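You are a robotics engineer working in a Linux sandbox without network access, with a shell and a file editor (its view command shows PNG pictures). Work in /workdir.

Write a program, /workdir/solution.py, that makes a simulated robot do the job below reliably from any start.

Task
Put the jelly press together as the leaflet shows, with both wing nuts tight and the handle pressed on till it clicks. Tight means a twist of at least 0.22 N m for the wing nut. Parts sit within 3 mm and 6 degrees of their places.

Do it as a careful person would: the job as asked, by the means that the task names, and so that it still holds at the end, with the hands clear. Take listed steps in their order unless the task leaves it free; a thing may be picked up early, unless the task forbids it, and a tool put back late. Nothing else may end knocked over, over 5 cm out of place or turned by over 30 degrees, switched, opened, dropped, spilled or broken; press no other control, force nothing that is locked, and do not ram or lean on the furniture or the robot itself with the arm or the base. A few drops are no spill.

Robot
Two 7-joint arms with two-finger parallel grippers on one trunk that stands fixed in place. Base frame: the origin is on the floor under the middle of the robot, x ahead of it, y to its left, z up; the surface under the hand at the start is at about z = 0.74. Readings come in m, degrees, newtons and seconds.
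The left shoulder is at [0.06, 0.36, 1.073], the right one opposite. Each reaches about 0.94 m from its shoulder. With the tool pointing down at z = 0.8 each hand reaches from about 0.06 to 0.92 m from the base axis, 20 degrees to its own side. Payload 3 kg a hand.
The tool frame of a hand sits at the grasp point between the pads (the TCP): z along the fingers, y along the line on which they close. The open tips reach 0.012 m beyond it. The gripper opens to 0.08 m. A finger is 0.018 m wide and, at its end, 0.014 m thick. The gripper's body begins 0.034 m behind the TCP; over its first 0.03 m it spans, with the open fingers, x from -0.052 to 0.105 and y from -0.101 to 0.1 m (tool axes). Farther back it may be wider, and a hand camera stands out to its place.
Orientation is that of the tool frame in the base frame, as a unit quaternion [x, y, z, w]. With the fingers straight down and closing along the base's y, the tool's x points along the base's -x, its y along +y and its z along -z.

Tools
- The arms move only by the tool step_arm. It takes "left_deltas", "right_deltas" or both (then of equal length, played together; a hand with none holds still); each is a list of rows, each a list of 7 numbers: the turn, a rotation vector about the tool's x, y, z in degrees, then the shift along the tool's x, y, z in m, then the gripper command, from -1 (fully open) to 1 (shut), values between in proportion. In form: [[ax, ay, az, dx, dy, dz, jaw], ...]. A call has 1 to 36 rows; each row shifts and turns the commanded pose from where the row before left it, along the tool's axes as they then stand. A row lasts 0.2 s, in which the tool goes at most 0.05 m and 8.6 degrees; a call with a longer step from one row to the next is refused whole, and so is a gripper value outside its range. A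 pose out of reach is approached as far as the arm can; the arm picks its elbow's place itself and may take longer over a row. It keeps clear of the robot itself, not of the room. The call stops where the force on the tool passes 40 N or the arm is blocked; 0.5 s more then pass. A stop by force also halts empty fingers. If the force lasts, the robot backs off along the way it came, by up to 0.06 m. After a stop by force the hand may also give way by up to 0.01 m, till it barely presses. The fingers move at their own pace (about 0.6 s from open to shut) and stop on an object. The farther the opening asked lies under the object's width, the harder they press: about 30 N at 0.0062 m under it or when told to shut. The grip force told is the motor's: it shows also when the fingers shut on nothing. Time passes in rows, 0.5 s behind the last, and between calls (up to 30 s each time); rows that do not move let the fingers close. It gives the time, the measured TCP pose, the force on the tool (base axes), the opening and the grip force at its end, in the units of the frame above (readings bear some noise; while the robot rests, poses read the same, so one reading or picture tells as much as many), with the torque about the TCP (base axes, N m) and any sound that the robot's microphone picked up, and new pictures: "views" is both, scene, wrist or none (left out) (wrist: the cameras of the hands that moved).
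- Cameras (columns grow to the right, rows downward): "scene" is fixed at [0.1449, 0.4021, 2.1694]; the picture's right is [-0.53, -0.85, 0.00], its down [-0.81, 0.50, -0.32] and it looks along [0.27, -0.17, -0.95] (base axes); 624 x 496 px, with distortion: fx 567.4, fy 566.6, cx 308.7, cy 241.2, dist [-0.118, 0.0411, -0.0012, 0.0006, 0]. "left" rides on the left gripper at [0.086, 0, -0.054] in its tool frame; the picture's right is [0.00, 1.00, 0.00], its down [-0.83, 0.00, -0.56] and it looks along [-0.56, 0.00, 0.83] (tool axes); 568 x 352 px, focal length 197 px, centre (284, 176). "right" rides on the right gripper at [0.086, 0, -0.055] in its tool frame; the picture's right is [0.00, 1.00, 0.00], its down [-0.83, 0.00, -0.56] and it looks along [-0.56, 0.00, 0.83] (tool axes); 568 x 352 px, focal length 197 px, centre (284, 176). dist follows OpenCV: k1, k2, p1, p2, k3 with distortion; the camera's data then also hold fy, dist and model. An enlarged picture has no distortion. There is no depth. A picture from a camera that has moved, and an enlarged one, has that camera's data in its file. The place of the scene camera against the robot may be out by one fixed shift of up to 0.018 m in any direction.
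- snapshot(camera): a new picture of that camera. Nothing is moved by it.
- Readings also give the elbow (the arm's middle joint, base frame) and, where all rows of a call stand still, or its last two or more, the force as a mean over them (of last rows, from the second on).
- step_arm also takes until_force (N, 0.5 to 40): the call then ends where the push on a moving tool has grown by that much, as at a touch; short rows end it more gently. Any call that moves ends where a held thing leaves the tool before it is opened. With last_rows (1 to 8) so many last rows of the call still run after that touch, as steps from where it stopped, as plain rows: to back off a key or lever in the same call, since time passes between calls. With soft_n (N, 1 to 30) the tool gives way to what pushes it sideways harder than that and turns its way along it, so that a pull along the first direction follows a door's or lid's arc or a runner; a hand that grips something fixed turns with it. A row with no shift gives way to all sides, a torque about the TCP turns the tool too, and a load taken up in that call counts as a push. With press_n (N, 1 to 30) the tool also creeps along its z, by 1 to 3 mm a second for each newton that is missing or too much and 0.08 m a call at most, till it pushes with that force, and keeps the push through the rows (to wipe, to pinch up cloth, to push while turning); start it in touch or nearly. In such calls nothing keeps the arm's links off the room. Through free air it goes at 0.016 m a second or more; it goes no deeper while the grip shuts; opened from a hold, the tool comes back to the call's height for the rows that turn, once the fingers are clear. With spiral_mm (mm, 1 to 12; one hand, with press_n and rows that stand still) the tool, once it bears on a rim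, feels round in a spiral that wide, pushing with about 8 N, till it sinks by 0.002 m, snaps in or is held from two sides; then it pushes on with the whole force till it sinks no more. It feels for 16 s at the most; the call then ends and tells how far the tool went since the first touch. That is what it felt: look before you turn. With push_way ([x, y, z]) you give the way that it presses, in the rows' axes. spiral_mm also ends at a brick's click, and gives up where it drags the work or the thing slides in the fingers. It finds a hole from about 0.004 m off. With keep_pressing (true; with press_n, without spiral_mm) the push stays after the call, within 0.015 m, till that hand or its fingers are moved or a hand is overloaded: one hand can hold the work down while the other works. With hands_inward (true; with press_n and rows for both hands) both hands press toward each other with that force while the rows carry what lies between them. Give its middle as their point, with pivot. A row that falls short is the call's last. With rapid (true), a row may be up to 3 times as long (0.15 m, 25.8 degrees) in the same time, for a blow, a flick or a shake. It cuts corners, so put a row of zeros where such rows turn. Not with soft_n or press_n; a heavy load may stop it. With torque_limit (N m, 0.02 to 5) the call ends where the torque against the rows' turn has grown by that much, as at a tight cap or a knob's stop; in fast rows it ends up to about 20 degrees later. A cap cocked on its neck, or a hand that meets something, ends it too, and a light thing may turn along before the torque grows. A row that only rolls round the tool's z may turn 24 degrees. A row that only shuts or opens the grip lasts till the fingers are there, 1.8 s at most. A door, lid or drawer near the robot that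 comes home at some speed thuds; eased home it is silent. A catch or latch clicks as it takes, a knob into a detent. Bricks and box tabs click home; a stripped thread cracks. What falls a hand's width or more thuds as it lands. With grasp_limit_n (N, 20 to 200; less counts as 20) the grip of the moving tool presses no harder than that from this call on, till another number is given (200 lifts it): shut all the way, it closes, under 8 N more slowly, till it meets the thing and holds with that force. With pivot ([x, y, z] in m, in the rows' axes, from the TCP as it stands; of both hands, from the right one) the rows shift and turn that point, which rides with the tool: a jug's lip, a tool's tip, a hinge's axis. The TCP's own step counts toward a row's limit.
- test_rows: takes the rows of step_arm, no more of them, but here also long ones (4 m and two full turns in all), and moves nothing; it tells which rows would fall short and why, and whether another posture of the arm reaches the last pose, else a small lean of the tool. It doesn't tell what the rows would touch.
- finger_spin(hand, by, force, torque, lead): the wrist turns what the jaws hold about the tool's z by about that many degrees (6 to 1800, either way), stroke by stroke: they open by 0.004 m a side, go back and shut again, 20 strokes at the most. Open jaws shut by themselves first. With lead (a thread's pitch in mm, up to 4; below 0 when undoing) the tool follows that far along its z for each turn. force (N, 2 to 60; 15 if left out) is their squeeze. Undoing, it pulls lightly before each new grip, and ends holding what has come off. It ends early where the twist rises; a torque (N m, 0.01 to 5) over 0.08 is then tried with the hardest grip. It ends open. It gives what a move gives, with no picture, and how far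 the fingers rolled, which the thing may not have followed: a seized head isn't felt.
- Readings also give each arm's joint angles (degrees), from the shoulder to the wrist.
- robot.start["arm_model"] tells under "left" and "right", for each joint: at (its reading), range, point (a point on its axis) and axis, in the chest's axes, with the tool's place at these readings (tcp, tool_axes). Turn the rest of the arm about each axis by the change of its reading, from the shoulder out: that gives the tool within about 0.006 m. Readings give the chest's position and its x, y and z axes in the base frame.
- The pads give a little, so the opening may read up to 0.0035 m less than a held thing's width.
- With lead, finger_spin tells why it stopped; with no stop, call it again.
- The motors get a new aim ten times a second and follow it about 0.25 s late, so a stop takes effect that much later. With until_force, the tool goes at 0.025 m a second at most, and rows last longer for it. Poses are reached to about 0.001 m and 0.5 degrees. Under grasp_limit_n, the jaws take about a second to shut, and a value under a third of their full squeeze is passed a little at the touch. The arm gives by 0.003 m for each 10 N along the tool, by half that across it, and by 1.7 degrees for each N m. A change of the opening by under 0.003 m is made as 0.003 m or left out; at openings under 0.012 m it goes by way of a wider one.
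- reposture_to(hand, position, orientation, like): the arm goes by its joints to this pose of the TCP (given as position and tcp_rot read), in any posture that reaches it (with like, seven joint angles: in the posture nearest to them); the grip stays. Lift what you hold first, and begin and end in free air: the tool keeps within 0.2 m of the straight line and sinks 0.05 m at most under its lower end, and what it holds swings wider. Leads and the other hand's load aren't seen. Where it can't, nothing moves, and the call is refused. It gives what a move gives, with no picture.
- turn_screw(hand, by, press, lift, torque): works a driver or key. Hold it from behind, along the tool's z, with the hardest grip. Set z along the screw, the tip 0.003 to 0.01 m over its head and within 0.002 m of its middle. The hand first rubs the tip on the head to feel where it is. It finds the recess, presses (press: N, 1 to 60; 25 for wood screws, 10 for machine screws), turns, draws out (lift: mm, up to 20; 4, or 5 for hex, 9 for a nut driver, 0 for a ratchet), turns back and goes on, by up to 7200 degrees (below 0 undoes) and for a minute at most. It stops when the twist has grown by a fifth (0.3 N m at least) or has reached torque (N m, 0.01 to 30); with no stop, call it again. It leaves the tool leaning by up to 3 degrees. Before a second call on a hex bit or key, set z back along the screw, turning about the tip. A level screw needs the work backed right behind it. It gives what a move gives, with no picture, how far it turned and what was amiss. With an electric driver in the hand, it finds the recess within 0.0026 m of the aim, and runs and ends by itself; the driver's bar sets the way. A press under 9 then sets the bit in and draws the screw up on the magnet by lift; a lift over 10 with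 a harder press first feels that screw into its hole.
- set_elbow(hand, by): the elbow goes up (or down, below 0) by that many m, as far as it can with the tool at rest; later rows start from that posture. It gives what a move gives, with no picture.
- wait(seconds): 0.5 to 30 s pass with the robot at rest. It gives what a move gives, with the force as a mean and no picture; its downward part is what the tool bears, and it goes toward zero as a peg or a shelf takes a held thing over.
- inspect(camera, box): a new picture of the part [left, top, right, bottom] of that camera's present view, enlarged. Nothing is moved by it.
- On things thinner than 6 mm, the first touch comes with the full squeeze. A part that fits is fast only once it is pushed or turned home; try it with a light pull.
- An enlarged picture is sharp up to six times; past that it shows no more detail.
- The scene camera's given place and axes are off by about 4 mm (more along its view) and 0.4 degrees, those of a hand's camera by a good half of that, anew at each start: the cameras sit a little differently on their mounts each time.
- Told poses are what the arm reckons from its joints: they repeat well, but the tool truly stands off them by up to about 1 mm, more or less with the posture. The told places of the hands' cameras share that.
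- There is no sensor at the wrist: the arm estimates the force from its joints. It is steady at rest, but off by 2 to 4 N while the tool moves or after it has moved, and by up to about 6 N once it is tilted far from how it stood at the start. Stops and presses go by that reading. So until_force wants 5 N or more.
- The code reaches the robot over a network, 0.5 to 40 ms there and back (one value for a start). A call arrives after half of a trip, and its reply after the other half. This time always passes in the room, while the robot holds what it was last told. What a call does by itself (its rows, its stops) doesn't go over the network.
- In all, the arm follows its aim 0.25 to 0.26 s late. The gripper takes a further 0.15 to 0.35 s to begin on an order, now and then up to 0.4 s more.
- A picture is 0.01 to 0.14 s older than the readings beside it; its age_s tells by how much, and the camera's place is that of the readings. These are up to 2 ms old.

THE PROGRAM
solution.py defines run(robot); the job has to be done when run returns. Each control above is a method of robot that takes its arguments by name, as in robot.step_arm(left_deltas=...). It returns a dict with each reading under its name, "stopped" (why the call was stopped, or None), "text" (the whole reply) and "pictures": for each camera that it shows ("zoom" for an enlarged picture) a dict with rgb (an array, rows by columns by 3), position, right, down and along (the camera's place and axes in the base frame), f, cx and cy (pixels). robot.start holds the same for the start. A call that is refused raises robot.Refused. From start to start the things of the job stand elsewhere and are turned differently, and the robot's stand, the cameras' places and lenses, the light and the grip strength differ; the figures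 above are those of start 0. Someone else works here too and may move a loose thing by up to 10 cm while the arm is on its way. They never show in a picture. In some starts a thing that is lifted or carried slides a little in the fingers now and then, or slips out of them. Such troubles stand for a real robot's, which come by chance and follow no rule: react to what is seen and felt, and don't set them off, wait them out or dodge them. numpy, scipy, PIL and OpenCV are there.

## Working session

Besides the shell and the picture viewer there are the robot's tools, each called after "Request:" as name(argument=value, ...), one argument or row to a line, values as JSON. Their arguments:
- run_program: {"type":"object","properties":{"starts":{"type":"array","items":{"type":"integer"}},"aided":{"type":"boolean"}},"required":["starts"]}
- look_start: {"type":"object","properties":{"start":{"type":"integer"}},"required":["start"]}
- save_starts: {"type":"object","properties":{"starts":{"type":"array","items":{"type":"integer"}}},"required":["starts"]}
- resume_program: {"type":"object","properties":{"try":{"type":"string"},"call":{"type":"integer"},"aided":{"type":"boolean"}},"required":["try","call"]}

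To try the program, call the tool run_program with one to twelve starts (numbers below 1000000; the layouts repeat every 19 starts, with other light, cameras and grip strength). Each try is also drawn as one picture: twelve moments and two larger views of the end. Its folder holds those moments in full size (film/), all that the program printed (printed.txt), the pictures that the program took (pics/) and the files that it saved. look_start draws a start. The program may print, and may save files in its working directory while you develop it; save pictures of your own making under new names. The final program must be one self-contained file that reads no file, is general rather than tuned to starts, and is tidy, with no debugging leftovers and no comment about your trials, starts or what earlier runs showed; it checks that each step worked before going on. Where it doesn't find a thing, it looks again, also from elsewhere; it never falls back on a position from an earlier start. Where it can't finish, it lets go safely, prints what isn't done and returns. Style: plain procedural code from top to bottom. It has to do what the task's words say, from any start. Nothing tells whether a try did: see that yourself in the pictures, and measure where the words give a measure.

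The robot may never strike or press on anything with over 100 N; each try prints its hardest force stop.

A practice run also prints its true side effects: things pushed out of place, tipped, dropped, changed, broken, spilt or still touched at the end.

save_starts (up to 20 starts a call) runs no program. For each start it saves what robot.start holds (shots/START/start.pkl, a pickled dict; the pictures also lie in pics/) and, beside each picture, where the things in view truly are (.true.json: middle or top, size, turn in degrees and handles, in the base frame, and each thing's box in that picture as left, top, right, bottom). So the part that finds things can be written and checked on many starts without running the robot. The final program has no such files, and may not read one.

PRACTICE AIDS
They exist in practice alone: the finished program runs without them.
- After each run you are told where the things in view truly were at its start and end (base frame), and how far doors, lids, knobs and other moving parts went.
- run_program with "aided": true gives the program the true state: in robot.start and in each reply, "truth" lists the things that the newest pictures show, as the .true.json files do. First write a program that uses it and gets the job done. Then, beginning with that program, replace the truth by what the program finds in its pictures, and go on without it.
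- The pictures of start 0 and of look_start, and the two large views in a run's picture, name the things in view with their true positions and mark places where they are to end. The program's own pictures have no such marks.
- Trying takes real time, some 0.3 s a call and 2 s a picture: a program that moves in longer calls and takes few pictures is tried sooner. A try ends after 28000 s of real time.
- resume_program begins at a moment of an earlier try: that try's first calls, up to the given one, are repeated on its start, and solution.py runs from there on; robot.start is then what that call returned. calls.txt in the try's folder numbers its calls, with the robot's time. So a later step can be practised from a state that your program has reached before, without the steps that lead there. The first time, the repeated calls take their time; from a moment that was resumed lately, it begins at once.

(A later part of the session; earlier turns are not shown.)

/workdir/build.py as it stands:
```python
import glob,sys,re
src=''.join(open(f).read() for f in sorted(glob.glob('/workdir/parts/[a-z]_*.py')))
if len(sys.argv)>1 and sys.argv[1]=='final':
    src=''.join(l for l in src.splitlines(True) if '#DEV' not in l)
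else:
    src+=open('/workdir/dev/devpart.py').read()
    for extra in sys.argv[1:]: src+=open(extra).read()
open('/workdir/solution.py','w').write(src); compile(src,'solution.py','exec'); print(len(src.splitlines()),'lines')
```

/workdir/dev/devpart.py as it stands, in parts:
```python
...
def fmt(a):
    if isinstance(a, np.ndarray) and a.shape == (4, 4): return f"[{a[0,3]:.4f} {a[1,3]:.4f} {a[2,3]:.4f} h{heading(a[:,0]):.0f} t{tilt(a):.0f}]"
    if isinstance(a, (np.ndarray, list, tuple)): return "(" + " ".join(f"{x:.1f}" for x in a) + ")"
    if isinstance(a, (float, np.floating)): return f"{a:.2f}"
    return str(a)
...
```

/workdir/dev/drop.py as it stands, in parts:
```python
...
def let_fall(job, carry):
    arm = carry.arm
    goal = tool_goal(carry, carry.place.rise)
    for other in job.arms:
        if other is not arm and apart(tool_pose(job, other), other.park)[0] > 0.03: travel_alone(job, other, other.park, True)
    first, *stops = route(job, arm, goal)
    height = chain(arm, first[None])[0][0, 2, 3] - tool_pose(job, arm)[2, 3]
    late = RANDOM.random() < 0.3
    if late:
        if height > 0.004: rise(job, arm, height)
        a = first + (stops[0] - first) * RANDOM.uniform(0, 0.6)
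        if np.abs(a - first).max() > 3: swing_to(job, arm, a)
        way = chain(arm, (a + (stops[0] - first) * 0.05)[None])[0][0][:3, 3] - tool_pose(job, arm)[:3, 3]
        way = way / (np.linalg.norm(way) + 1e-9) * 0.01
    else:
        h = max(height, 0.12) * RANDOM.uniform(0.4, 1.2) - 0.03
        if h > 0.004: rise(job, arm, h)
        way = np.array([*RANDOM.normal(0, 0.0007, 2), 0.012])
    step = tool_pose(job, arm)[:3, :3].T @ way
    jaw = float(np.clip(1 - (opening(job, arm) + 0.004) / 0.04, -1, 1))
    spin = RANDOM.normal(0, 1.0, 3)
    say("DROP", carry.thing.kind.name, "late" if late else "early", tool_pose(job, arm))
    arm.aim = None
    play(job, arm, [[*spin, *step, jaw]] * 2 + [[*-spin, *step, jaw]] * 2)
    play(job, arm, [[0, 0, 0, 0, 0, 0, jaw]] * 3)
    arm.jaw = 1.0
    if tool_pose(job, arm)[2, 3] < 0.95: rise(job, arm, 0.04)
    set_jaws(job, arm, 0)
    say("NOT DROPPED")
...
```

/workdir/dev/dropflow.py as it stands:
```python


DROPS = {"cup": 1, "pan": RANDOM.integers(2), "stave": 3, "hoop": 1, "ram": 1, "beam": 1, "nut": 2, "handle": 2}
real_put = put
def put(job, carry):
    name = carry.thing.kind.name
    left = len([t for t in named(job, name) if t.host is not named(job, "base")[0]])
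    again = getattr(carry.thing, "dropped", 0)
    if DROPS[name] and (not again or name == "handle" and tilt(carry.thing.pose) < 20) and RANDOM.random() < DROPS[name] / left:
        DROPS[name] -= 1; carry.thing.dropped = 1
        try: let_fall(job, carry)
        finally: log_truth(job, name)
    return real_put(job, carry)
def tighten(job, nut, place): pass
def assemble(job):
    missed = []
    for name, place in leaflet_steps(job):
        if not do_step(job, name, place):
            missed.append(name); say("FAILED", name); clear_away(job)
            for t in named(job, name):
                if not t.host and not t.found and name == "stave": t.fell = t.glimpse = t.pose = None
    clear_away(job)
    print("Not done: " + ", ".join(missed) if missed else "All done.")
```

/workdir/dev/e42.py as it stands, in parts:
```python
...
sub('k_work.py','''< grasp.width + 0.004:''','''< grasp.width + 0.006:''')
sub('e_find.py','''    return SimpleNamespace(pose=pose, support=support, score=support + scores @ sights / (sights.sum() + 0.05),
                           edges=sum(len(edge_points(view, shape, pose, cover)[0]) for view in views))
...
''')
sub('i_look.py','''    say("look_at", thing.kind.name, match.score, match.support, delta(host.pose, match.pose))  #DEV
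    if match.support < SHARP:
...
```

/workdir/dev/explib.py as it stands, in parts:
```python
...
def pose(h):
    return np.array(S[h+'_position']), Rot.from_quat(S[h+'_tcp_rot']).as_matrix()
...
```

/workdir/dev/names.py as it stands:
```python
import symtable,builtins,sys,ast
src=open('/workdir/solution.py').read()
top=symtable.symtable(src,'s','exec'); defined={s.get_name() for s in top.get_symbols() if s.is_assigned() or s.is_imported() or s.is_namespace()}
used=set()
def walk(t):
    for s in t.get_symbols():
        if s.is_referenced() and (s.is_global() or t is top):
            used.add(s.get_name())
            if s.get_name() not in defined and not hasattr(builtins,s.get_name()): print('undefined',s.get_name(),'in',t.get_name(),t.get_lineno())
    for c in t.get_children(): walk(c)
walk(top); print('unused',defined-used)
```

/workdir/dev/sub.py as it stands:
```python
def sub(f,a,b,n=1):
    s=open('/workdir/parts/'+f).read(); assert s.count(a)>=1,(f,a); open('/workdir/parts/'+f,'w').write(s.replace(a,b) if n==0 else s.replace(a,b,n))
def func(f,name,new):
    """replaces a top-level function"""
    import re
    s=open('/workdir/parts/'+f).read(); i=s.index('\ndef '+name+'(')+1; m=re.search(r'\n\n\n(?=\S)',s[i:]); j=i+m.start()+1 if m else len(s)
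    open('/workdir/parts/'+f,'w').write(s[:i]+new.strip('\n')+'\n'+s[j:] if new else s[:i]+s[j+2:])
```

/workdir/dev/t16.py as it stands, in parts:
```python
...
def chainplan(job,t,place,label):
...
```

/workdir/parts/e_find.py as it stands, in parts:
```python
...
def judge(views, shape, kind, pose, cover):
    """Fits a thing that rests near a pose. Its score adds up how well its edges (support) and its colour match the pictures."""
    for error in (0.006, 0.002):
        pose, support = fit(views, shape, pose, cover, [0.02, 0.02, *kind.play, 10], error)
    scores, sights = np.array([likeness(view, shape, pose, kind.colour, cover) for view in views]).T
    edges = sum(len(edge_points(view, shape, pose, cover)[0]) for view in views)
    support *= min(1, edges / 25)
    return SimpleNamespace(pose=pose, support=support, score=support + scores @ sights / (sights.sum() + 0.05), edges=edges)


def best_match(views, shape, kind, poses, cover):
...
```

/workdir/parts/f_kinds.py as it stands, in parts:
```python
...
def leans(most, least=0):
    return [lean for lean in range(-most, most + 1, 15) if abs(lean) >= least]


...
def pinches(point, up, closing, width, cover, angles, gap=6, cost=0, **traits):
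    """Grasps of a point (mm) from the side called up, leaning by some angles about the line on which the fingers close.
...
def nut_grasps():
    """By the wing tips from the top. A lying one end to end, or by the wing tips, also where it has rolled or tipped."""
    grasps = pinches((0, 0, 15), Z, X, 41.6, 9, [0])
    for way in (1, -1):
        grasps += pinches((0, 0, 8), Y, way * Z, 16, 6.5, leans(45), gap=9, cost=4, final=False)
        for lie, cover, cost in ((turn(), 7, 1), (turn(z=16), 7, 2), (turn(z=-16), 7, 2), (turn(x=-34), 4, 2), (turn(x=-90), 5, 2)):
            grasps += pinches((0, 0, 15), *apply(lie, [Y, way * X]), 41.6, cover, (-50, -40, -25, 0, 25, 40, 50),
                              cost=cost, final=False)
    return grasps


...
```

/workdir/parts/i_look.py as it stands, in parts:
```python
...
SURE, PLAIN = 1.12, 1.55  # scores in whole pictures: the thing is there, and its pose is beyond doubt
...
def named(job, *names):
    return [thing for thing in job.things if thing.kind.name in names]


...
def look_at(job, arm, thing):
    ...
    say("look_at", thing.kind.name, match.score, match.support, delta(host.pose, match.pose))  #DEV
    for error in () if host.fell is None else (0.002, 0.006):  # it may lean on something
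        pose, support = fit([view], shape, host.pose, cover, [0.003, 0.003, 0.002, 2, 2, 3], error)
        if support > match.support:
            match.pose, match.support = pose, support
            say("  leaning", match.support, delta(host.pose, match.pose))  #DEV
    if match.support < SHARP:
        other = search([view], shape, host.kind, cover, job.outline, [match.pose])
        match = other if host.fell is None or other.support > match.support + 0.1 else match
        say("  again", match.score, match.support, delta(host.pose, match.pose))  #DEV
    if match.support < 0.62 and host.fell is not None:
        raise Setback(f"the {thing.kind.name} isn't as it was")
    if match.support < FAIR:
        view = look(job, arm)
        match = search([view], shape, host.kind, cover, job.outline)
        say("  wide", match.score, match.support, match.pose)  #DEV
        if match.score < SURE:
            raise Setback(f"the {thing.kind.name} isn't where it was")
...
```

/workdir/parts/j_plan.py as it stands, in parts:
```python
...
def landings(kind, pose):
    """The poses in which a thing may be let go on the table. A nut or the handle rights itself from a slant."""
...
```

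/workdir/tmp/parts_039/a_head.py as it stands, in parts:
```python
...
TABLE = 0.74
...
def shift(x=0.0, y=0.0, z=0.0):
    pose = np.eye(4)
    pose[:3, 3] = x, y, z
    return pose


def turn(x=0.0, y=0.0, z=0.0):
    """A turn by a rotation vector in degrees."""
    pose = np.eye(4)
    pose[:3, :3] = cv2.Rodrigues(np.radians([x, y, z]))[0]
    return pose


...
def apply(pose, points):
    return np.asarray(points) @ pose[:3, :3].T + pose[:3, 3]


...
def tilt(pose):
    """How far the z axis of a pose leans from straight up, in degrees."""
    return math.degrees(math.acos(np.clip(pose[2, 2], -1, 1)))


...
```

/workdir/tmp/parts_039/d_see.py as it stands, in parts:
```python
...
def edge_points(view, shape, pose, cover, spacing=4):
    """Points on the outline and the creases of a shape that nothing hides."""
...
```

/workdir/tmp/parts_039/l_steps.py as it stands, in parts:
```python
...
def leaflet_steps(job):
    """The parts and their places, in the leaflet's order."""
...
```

```bash
cd /workdir/dev; cat > e43.py <<'E'
from sub import *
sub('e_find.py','''    edges = sum(len(edge_points(view, shape, pose, cover)[0]) for view in views)
    support *= min(1, edges / 25)
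    return SimpleNamespace(pose=pose, support=support, score=support + scores @ sights / (sights.sum() + 0.05), edges=edges)
''','''    return SimpleNamespace(pose=pose, support=support, score=support + scores @ sights / (sights.sum() + 0.05),
                           edges=sum(len(edge_points(view, shape, pose, cover)[0]) for view in views))
''')
sub('i_look.py','''        match = other if host.fell is None or other.support > match.support + 0.1 else match
''','''        if other.score > SURE and other.support > match.support + 0.05:
            match = other
''')
E
python e43.py; cat > t48.py <<'E'
from t16 import *
import sys
R=np.random.default_rng(int(sys.argv[1]))
idx={'ram':11,'nut':13,'handle':15}
for s in map(int,sys.argv[2:]):
  for name,ups in (('ram',[1]),('nut',[3,2,'r']),('handle',[1,3])):
    for u in ups:
        job=layout(s); build_up(job,idx[name]); t=named(job,name)[0]; place=leaflet_steps(job)[idx[name]][1]
        rest=t.kind.rests[1][0]@turn(z=15.7) if u=='r' else (t.kind.rests+t.kind.upsets)[u][0]
        t.pose=shift(*t.pose[:2,3],TABLE)@turn(z=R.uniform(0,360))@rest
        chainplan(job,t,place,f'L{s}'); sys.stdout.flush()
E
(python t48.py 1 0 3 6 > ../tmp/a.txt 2>&1 &  python t48.py 2 10 11 15 > ../tmp/b.txt 2>&1; wait); cat ../tmp/a.txt ../tmp/b.txt | sed -E 's/\[[-0-9.]+ [-0-9.]+ [-0-9.]+ /[/g' | cut -c1-130
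```

```text
== L0 ram [h-176 t108]
   NO PLAN
== L0 nut [h-18 t180]
   NO PLAN
== L0 nut [h52 t124]
   cost 26.9 right w42 open54 gc2.0 from [h-38 t180] to [h-90 t161] thing [h0 t105] 6s
   cost 13.8 right w42 open54 gc1.4 from [h-90 t155] to [h-30 t130] thing [h60 t15] 6s
   cost 1.3 left w42 open54 gc0.0 from [h150 t180] to [h-179 t180] thing [h91 t0] 0s
== L0 nut [h-18 t90]
   cost 18.3 right w42 open54 gc2.4 from [h-109 t155] to [h-41 t129] thing [h60 t15] 6s
   cost 1.3 left w42 open54 gc0.0 from [h150 t180] to [h-179 t180] thing [h91 t0] 0s
== L0 handle [h112 t90]
   NO PLAN
== L0 handle [h152 t180]
   NO PLAN
== L3 ram [h-62 t108]
   NO PLAN
== L3 nut [h147 t180]
   NO PLAN
== L3 nut [h-162 t124]
   cost 26.5 left w42 open54 gc2.0 from [h108 t180] to [h90 t161] thing [h180 t105] 6s
   cost 13.3 left w42 open54 gc1.4 from [h90 t155] to [h-150 t130] thing [h-60 t15] 6s
   cost 1.2 right w42 open54 gc0.0 from [h-150 t180] to [h178 t180] thing [h88 t0] 0s
== L3 nut [h10 t90]
   cost 17.3 left w42 open54 gc3.0 from [h100 t140] to [h49 t153] thing [h-30 t25] 6s
   cost 1.1 right w42 open54 gc0.0 from [h-120 t180] to [h178 t180] thing [h88 t0] 0s
== L3 handle [h-89 t90]
   cost 37.3 right w28 open40 gc5.3 from [h91 t160] to [h-120 t160] thing [h60 t90] 13s
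   cost 19.8 right w13 open21 gc4.0 from [h-120 t152] to [h90 t153] thing [h-90 t36] 6s
   cost 1.0 right w28 open40 gc0.0 from [h-114 t180] to [h-116 t180] thing [h88 t0] 0s
== L3 handle [h-166 t180]
   cost 36.1 right w28 open40 gc3.3 from [h-76 t135] to [h-94 t152] thing [h180 t108] 5s
   cost 19.6 left w13 open21 gc4.0 from [h180 t152] to [h180 t153] thing [h180 t36] 5s
   cost 1.0 left w28 open40 gc0.1 from [h-156 t165] to [h112 t165] thing [h-92 t0] 0s
== L6 ram [h119 t108]
   NO PLAN
== L6 nut [h-76 t180]
   NO PLAN
== L6 nut [h109 t124]
   cost 27.0 left w42 open54 gc2.0 from [h19 t180] to [h90 t161] thing [h180 t105] 5s
   cost 13.9 left w42 open54 gc1.4 from [h90 t155] to [h180 t130] thing [h-90 t15] 5s
   cost 2.1 left w42 open54 gc0.0 from [h180 t180] to [h175 t180] thing [h85 t0] 0s
== L6 nut [h163 t90]
   cost 16.2 left w42 open54 gc2.4 from [h73 t155] to [h-161 t129] thing [h-60 t15] 5s
   cost 2.1 left w42 open54 gc0.0 from [h-150 t180] to [h175 t180] thing [h85 t0] 0s
== L6 handle [h48 t90]
   NO PLAN
== L6 handle [h145 t180]
   NO PLAN
== L10 ram [h94 t108]
   NO PLAN
== L10 nut [h107 t180]
   NO PLAN
== L10 nut [h-67 t124]
   cost 27.3 right w42 open54 gc2.0 from [h23 t180] to [h-120 t161] thing [h150 t105] 6s
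   cost 13.6 left w42 open54 gc1.4 from [h60 t155] to [h-120 t130] thing [h-30 t15] 6s
   cost 1.2 right w42 open54 gc0.0 from [h-120 t180] to [h-170 t180] thing [h100 t0] 0s
== L10 nut [h33 t90]
   cost 16.5 right w42 open54 gc2.4 from [h-57 t155] to [h19 t129] thing [h120 t15] 6s
   cost 1.2 right w42 open54 gc0.0 from [h-150 t180] to [h-170 t180] thing [h100 t0] 0s
== L10 handle [h-144 t90]
   cost 21.4 right w13 open21 gc4.1 from [h-137 t153] to [h-157 t149] thing [h-150 t36] 6s
   cost 1.1 right w28 open40 gc0.1 from [h-174 t165] to [h-104 t165] thing [h100 t0] 0s
== L10 handle [h-98 t180]
   cost 36.2 right w28 open40 gc2.6 from [h-8 t150] to [h113 t137] thing [h30 t108] 6s
   cost 19.9 right w13 open21 gc4.0 from [h-150 t152] to [h-150 t153] thing [h-150 t36] 6s
   cost 1.1 right w28 open40 gc0.1 from [h-174 t165] to [h-104 t165] thing [h100 t0] 0s
== L11 ram [h68 t108]
   NO PLAN
== L11 nut [h20 t180]
   NO PLAN
== L11 nut [h99 t124]
   cost 28.0 left w42 open54 gc2.4 from [h-171 t155] to [h-150 t174] thing [h120 t105] 5s
   cost 14.3 left w42 open54 gc1.4 from [h30 t155] to [h-150 t130] thing [h-60 t15] 5s
   cost 2.5 left w42 open54 gc0.0 from [h-150 t180] to [h91 t180] thing [h1 t0] 0s
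== L11 nut [h-123 t90]
   cost 18.0 left w42 open54 gc2.4 from [h147 t155] to [h-131 t129] thing [h-30 t15] 5s
   cost 2.5 left w42 open54 gc0.0 from [h-120 t180] to [h91 t180] thing [h1 t0] 0s
== L11 handle [h-158 t90]
   cost 47.3 left w63 open80 gc8.3 from [h-47 t149] to [h133 t149] thing [h22 t90] 8s
      park the left arm has no free way
      start the left arm has no free way
   cost 19.6 left w13 open21 gc4.0 from [h-158 t152] to [h180 t153] thing [h0 t36] 5s
   cost 0.8 left w28 open40 gc0.1 from [h156 t165] to [h157 t165] thing [h1 t0] 0s
== L11 handle [h54 t180]
   NO PLAN
== L15 ram [h156 t108]
   NO PLAN
== L15 nut [h-119 t180]
   NO PLAN
== L15 nut [h152 t124]
   cost 26.6 left w42 open54 gc2.4 from [h62 t155] to [h90 t171] thing [h180 t90] 5s
   cost 13.2 left w42 open54 gc1.4 from [h90 t155] to [h-120 t130] thing [h-30 t15] 5s
   cost 1.1 right w42 open54 gc0.0 from [h-120 t180] to [h-85 t180] thing [h-175 t0] 0s
== L15 nut [h-132 t90]
   cost 18.1 right w42 open54 gc2.4 from [h138 t155] to [h139 t129] thing [h-120 t15] 5s
   cost 2.0 right w42 open54 gc0.0 from [h150 t180] to [h-85 t180] thing [h-175 t0] 0s
== L15 handle [h-12 t90]
   cost 19.9 right w13 open21 gc4.1 from [h175 t153] to [h-157 t149] thing [h30 t36] 4s
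   cost 0.8 right w28 open40 gc0.0 from [h-126 t180] to [h-151 t180] thing [h5 t0] 0s
== L15 handle [h-114 t180]
   cost 35.4 right w28 open40 gc2.6 from [h-24 t150] to [h83 t137] thing [h-0 t108] 4s
   cost 19.5 right w13 open21 gc4.0 from [h180 t152] to [h180 t153] thing [h180 t36] 4s
   cost 0.7 right w28 open40 gc0.0 from [h-156 t180] to [h-151 t180] thing [h5 t0] 0s
```

```bash
cd /workdir/dev; cat > e44.py <<'E'
from sub import *
func('f_kinds.py','ram_grasps','''
def ram_grasps():
    """By the end of the stem, from the side where it lies."""
    grasps = pinches((0, 0, 88), Z, X, 24, 9, leans(90))
    for way in (X, -X):
        grasps += pinches((0, 0, 78), apply(turn(x=-18), Y), way, 24, 7, leans(45), cost=2, final=False)
    return grasps
''')
E
python e44.py; cat > t49.py <<'E'
from t16 import *
job=layout(0); build_up(job,13); t=named(job,'nut')[0]; k=t.kind
t.pose=shift(.5,.35,TABLE)@k.upsets[0][0]; why(job,t)
for P in landings(k,shift(.5,.35,TABLE)@turn(z=90)@k.rests[1][0])[::2]:
    if tilt(P)>95:
        k.grasps=[g for g in k.grasps if g.pose[2,2]>0.5]; why(job,t,P)
job=layout(0); build_up(job,15); t=named(job,'handle')[0]; k=t.kind; print(fmt(t.pose))
t.pose=shift(*t.pose[:2,3],TABLE)@turn(z=152)@k.upsets[2][0]; why(job,t)
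t.pose=shift(*t.pose[:2,3],TABLE)@turn(z=112)@k.upsets[0][0]; why(job,t)
job=layout(0); build_up(job,11); t=named(job,'ram')[0]; k=t.kind
t.pose=shift(*t.pose[:2,3],TABLE)@turn(z=90)@k.rests[1][0]; chainplan(job,t,leaflet_steps(job)[11][1],'ram')
E
python t49.py | grep -v -E "b-[0-9]{2}"
```

```text
nut [0.5000 0.3500 0.7616 h0 t180]
   w42 lean 6 cam90 z0.1 f-0 b44 l111 r001
   w42 lean 6 cam-90 z0.1 f-0 b44 l111 r000
   w42 lean 16 cam90 z0.3 f-1 b39 l111 r001
   w42 lean 16 cam-90 z0.3 f-1 b39 l111 r000
   w42 lean 31 cam90 z0.5 f-3 b26 l111 r001
   w42 lean 31 cam-90 z0.5 f-3 b26 l111 r000
   w42 lean 56 cam90 z0.8 f-4 b-7 l111 r001
   w42 lean 56 cam-90 z0.8 f-4 b-7 l111 r001
   w42 lean 25 cam90 z-0.4 f1 b10 l111 r000
   w42 lean 25 cam-90 z-0.4 f1 b10 l001 r111
   w42 lean 0 cam90 z-0.0 f2 b48 l111 r001
   w42 lean 0 cam-90 z0.0 f2 b48 l111 r001
   w42 lean 25 cam90 z0.4 f1 b36 l111 r001
   w42 lean 25 cam-90 z0.4 f1 b36 l111 r000
   w42 lean 40 cam90 z0.6 f1 b19 l111 r001
   w42 lean 40 cam-90 z0.6 f1 b19 l111 r000
   w42 lean 50 cam90 z0.8 f1 b6 l111 r001
   w42 lean 50 cam-90 z0.8 f1 b6 l111 r001
   w42 lean 31 cam-90 z-0.5 f-3 b-6 l001 r111
   w42 lean 31 cam90 z-0.5 f-3 b-6 l111 r000
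   w42 lean 16 cam-90 z-0.3 f-1 b25 l111 r111
   w42 lean 16 cam90 z-0.3 f-1 b25 l111 r000
   w42 lean 6 cam-90 z-0.1 f-0 b44 l111 r001
   w42 lean 6 cam90 z-0.1 f-0 b44 l111 r000
   w42 lean 25 cam-90 z-0.4 f1 b10 l001 r111
   w42 lean 25 cam90 z-0.4 f1 b10 l111 r000
   w42 lean 0 cam-90 z0.0 f2 b48 l111 r001
   w42 lean 0 cam90 z-0.0 f2 b48 l111 r001
   w42 lean 25 cam-90 z0.4 f1 b36 l111 r000
   w42 lean 25 cam90 z0.4 f1 b36 l111 r001
   w42 lean 40 cam-90 z0.6 f1 b19 l111 r000
   w42 lean 40 cam90 z0.6 f1 b19 l111 r001
   w42 lean 50 cam-90 z0.8 f1 b6 l111 r001
   w42 lean 50 cam90 z0.8 f1 b6 l111 r001
nut [0.5000 0.3500 0.7519 h90 t105]
   w42 lean 25 cam180 z-0.4 f1 b10 l001 r001
   w42 lean 19 cam180 z-0.3 f1 b22 l001 r001
   w42 lean 25 cam0 z0.4 f-4 b31 l001 r011
   w42 lean 35 cam0 z0.6 f-5 b19 l001 r011
   w42 lean 50 cam0 z0.8 f-5 b0 l001 r001
   w42 lean 25 cam180 z-0.4 f-4 b4 l001 r011
   w42 lean 25 cam-0 z0.4 f1 b36 l001 r001
   w42 lean 35 cam-0 z0.6 f0 b23 l001 r011
   w42 lean 19 cam-0 z0.3 f1 b40 l001 r001
   w42 lean 44 cam0 z0.7 f3 b15 l001 r011
   w42 lean 59 cam0 z0.9 f4 b-3 l001 r001
   w42 lean 25 cam-0 z0.4 f-4 b31 l001 r011
   w42 lean 35 cam-0 z0.6 f-5 b19 l001 r011
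   w42 lean 50 cam-0 z0.8 f-5 b0 l001 r001
   w42 lean 25 cam-180 z-0.4 f-4 b4 l001 r011
[0.9193 -0.1579 0.7400 h130 t0]
handle [0.9193 -0.1579 0.7680 h152 t180]
   w28 lean 30 cam-118 z-0.5 f17 b15 l000 r001
   w28 lean 30 cam62 z-0.5 f17 b15 l000 r000
   w28 lean 15 cam-118 z-0.3 f17 b46 l000 r001
   w28 lean 15 cam62 z-0.3 f17 b46 l000 r000
   w28 lean 0 cam-118 z-0.0 f17 b63 l000 r000
   w28 lean 0 cam62 z0.0 f17 b63 l000 r000
   w28 lean 15 cam-118 z0.3 f17 b58 l000 r000
   w28 lean 15 cam62 z0.3 f17 b58 l000 r001
   w28 lean 30 cam-118 z0.5 f17 b46 l000 r000
   w28 lean 30 cam62 z0.5 f17 b46 l000 r001
   w28 lean 45 cam62 z0.7 f17 b28 l000 r001
   w28 lean 60 cam62 z0.9 f17 b8 l000 r010
handle [0.9193 -0.1579 0.7540 h112 t90]
   w28 lean 8 cam22 z0.0 f-2 b34 l000 r000
   w28 lean 17 cam20 z0.3 f-4 b27 l000 r001
   w28 lean 17 cam-160 z-0.3 f-4 b27 l000 r001
   w28 lean 8 cam-158 z-0.0 f-2 b34 l000 r000
== ram ram [0.5127 0.5491 0.7770 h90 t108]
   cost 16.7 left w24 open36 gc2.6 from [0.5868 0.5491 0.7645 h-0 t150] to [0.5645 0.3338 0.8151 h-150 t102] thing [0.5580 0.3300 0.7395 h-60 t0] 2s
   cost 0.7 left w24 open36 gc0.0 from [0.5580 0.3300 0.8310 h180 t180] to [0.7648 0.1605 0.9113 h151 t180] thing [0.7649 0.1605 0.8203 h61 t0] 0s
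```

```bash
cd /workdir/dev; cat > e45.py <<'E'
from sub import *
sub('f_kinds.py',', (turn(x=-90), 5, 2)):','):')
sub('f_kinds.py','''        grasps += pinches((0, 0, 8), Y, way * Z, 16, 6.5, leans(45), gap=9, cost=4, final=False)
''','''        grasps += pinches((0, 0, 8), Y, way * Z, 16, 6.5, leans(45), gap=9, cost=4, final=False)
        grasps += pinches((0, 5.5, 15), -Z, way * X, 41.6, 5, (25 * way, 50 * way), cost=2, final=False)
''')
E
python e45.py; cat > t50.py <<'E'
from t16 import *
job=layout(0); build_up(job,13); t=named(job,'nut')[0]; k=t.kind
for g in k.grasps:
    if abs(g.point[1])>.004: print(np.round(g.pose[:3,2],2),np.round(g.pose[:3,3]*1e3,1))
for h in (0,50,100,140):
    t.pose=shift(.45,.35,TABLE)@turn(z=h)@k.upsets[0][0]; chainplan(job,t,leaflet_steps(job)[13][1],'nut')
E
python t50.py | sed -E 's/\[[-0-9.]+ [-0-9.]+ [-0-9.]+ h/[h/g'
```

```text
[ 0.   -0.42  0.91] [0.  5.5 5.3]
[ 0.   -0.77  0.64] [0.  5.5 5.4]
[ 0.   -0.42  0.91] [0.  5.5 5.3]
[ 0.   -0.77  0.64] [0.  5.5 5.4]
== nut nut [h0 t180]
   cost 28.5 left w42 open54 gc2.4 from [h90 t155] to [h90 t130] thing [h180 t105] 5s
   cost 13.6 left w42 open54 gc1.4 from [h90 t155] to [h180 t130] thing [h-90 t15] 5s
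   cost 1.7 left w42 open54 gc0.0 from [h180 t180] to [h-179 t180] thing [h91 t0] 0s
== nut nut [h50 t180]
   cost 29.4 left w42 open54 gc2.4 from [h-40 t155] to [h90 t130] thing [h180 t105] 4s
   cost 13.6 left w42 open54 gc1.4 from [h90 t155] to [h180 t130] thing [h-90 t15] 4s
   cost 1.7 left w42 open54 gc0.0 from [h180 t180] to [h-179 t180] thing [h91 t0] 0s
== nut nut [h100 t180]
   cost 27.6 left w42 open54 gc2.4 from [h10 t155] to [h90 t130] thing [h180 t105] 5s
   cost 13.6 left w42 open54 gc1.4 from [h90 t155] to [h180 t130] thing [h-90 t15] 5s
   cost 1.7 left w42 open54 gc0.0 from [h180 t180] to [h-179 t180] thing [h91 t0] 0s
== nut nut [h140 t180]
   cost 27.6 left w42 open54 gc2.4 from [h50 t155] to [h90 t130] thing [h180 t105] 5s
   cost 13.6 left w42 open54 gc1.4 from [h90 t155] to [h180 t130] thing [h-90 t15] 4s
   cost 1.7 left w42 open54 gc0.0 from [h180 t180] to [h-179 t180] thing [h91 t0] 0s
```

```bash
cd /workdir/dev; cat slips.py | cut -c1-200; python slips.py 2>&1 | tail -30 | cut -c1-200
```

```text
import re,glob
n=0;runs=0
for r in sorted(glob.glob('../runs/0[23]*_start*')):
    try: L=open(r+'/log.txt').read().splitlines(); T={int(l[:4]):l for l in open(r+'/trace.txt').read().splitlines()}
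    except Exception: continue
    runs+=1; g=None; grips=0
    for l in L:
        if 'gripped' in l: g=l; grips+=1
        if 'left the tool' in l and g:
            c=int(l[:4]); c0=int(g[:4]); t=lambda c:int(re.search(r' t(\d+)',T[c])[1]); z=lambda c:re.search(r'\[(\S+ \S+ \S+)',T[c])[1]
            if c in T and c0 in T: print(r[8:],g.split()[2],'grip#',grips,'w',g.split()[3],'dt',t(c)-t(c0),'from',z(c0),'at',z(c),'END:',open(r+'/printed.txt').read().strip().splitlines()[-1][:30] if 
print(runs)
035_start95 nut grip# 16 w 41.60 dt 3 from 0.5373 0.3294 0.7577 at 0.5366 0.3293 0.8955 END: The press is put together.
035_start98 nut grip# 19 w 41.60 dt 224 from 0.4864 0.1653 0.7567 at 0.6454 -0.0965 0.9767 END: The press is put together.
035_start99 stave grip# 10 w 8.00 dt 1 from 0.4551 -0.3244 0.8373 at 0.4546 -0.3244 0.8574 END: The press is put together.
036_start116 nut grip# 16 w 41.60 dt 215 from 0.5861 -0.0584 0.7576 at 0.5078 0.2191 0.9764 END: The press is put together.
036_start119 nut grip# 17 w 41.60 dt 239 from 0.6768 -0.0769 0.7575 at 0.5874 0.2407 0.9764 END: The press is put together.
036_start123 stave grip# 6 w 8.00 dt 5 from 0.4616 -0.1967 0.8378 at 0.4620 -0.1959 1.0710 END: Not done: stave, hoop, ram, be
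036_start124 nut grip# 18 w 41.60 dt 229 from 0.3914 0.1982 0.7573 at 0.5941 -0.0364 0.9770 END: The press is put together.
036_start124 nut grip# 18 w 41.60 dt 235 from 0.3914 0.1982 0.7573 at 0.5940 -0.0363 0.9770 END: The press is put together.
036_start128 nut grip# 20 w 41.60 dt 2 from 0.5015 0.3440 0.7566 at 0.5017 0.3447 0.7762 END: The press is put together.
036_start129 stave grip# 9 w 8.00 dt 3 from 0.4648 -0.4009 0.8384 at 0.4645 -0.4019 0.9132 END: The press is put together.
036_start132 stave grip# 4 w 29.00 dt 4 from 0.5108 -0.2480 0.8398 at 0.5195 -0.2414 0.9538 END: Not done: stave, hoop, ram, be
037_start1 pan grip# 10 w 26.40 dt 3 from 0.7477 0.3315 0.7575 at 0.7483 0.3315 0.8929 END: 
038_start0 handle grip# 1 w 12.80 dt 3 from 0.8910 -0.1267 0.7649 at 0.8907 -0.1271 0.9357 END: 
039_start1 hoop grip# 15 w 3.00 dt 2 from 0.6432 -0.2452 0.7605 at 0.6429 -0.2452 0.8461 END: All done.
039_start10 pan grip# 3 w 26.40 dt 2 from 0.5428 0.3929 0.7556 at 0.5429 0.3925 0.7750 END: Not done: ram
039_start10 nut grip# 26 w 41.60 dt 4 from 0.7263 -0.2675 0.7567 at 0.7268 -0.2687 0.9380 END: Not done: ram
039_start11 nut grip# 27 w 41.60 dt 3 from 0.7343 -0.0864 0.7559 at 0.7338 -0.0865 0.8812 END: Not done: stave, handle
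039_start11 handle grip# 32 w 12.69 dt 11 from 0.7716 0.0547 0.7555 at 0.5660 0.4677 0.7871 END: Not done: stave, handle
039_start15 stave grip# 13 w 8.00 dt 3 from 0.4985 -0.2661 0.8402 at 0.4988 -0.2658 0.9553 END: Not done: nut
039_start15 nut grip# 40 w 41.60 dt 3 from 0.4907 0.2238 0.7569 at 0.4914 0.2228 0.8573 END: Not done: nut
039_start15 nut grip# 41 w 41.60 dt 5 from 0.5257 0.1872 0.7554 at 0.5250 0.1922 0.8824 END: Not done: nut
039_start17 hoop grip# 18 w 3.00 dt 2 from 0.5801 -0.2610 0.7625 at 0.5806 -0.2612 0.7825 END: Not done: stave
039_start18 stave grip# 16 w 29.00 dt 12 from 0.4188 0.0662 0.7556 at 0.5029 -0.1867 0.8895 END: Not done: stave, ram
039_start18 ram grip# 27 w 24.00 dt 2 from 0.5549 0.3303 0.8327 at 0.5552 0.3304 0.8527 END: Not done: stave, ram
039_start18 nut grip# 38 w 41.60 dt 1 from 0.5404 0.2109 0.7579 at 0.5399 0.2112 0.7774 END: Not done: stave, ram
039_start18 nut grip# 41 w 41.60 dt 3 from 0.7226 -0.3983 0.7558 at 0.7213 -0.3975 0.8608 END: Not done: stave, ram
039_start5 stave grip# 18 w 8.00 dt 3 from 0.5291 -0.0491 0.8369 at 0.5278 -0.0493 0.9506 END: All done.
039_start5 nut grip# 31 w 41.60 dt 12 from 0.5006 -0.4057 0.7560 at 0.6842 -0.0729 0.8582 END: All done.
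039_start5 handle grip# 37 w 12.80 dt 4 from 0.7414 -0.0909 0.7676 at 0.7418 -0.0912 0.9259 END: All done.
86
```

```bash
cd /workdir; sed -i 's/late = RANDOM.random() < 0.3/late = RANDOM.random() < 0.12/' dev/drop.py; sed -i 's/"cup": 1, "pan": RANDOM.integers(2), "stave": 3, "hoop": 1, "ram": 1, "beam": 1/"cup": RANDOM.integers(2), "pan": RANDOM.integers(2), "stave": 3, "hoop": RANDOM.integers(2), "ram": 1, "beam": RANDOM.integers(2)/' dev/dropflow.py; python build.py dev/drop.py dev/dropflow.py; cd dev; python names.py; cd ..; python -c "import solution"
```

```text
2049 lines
unused {'run'}
```

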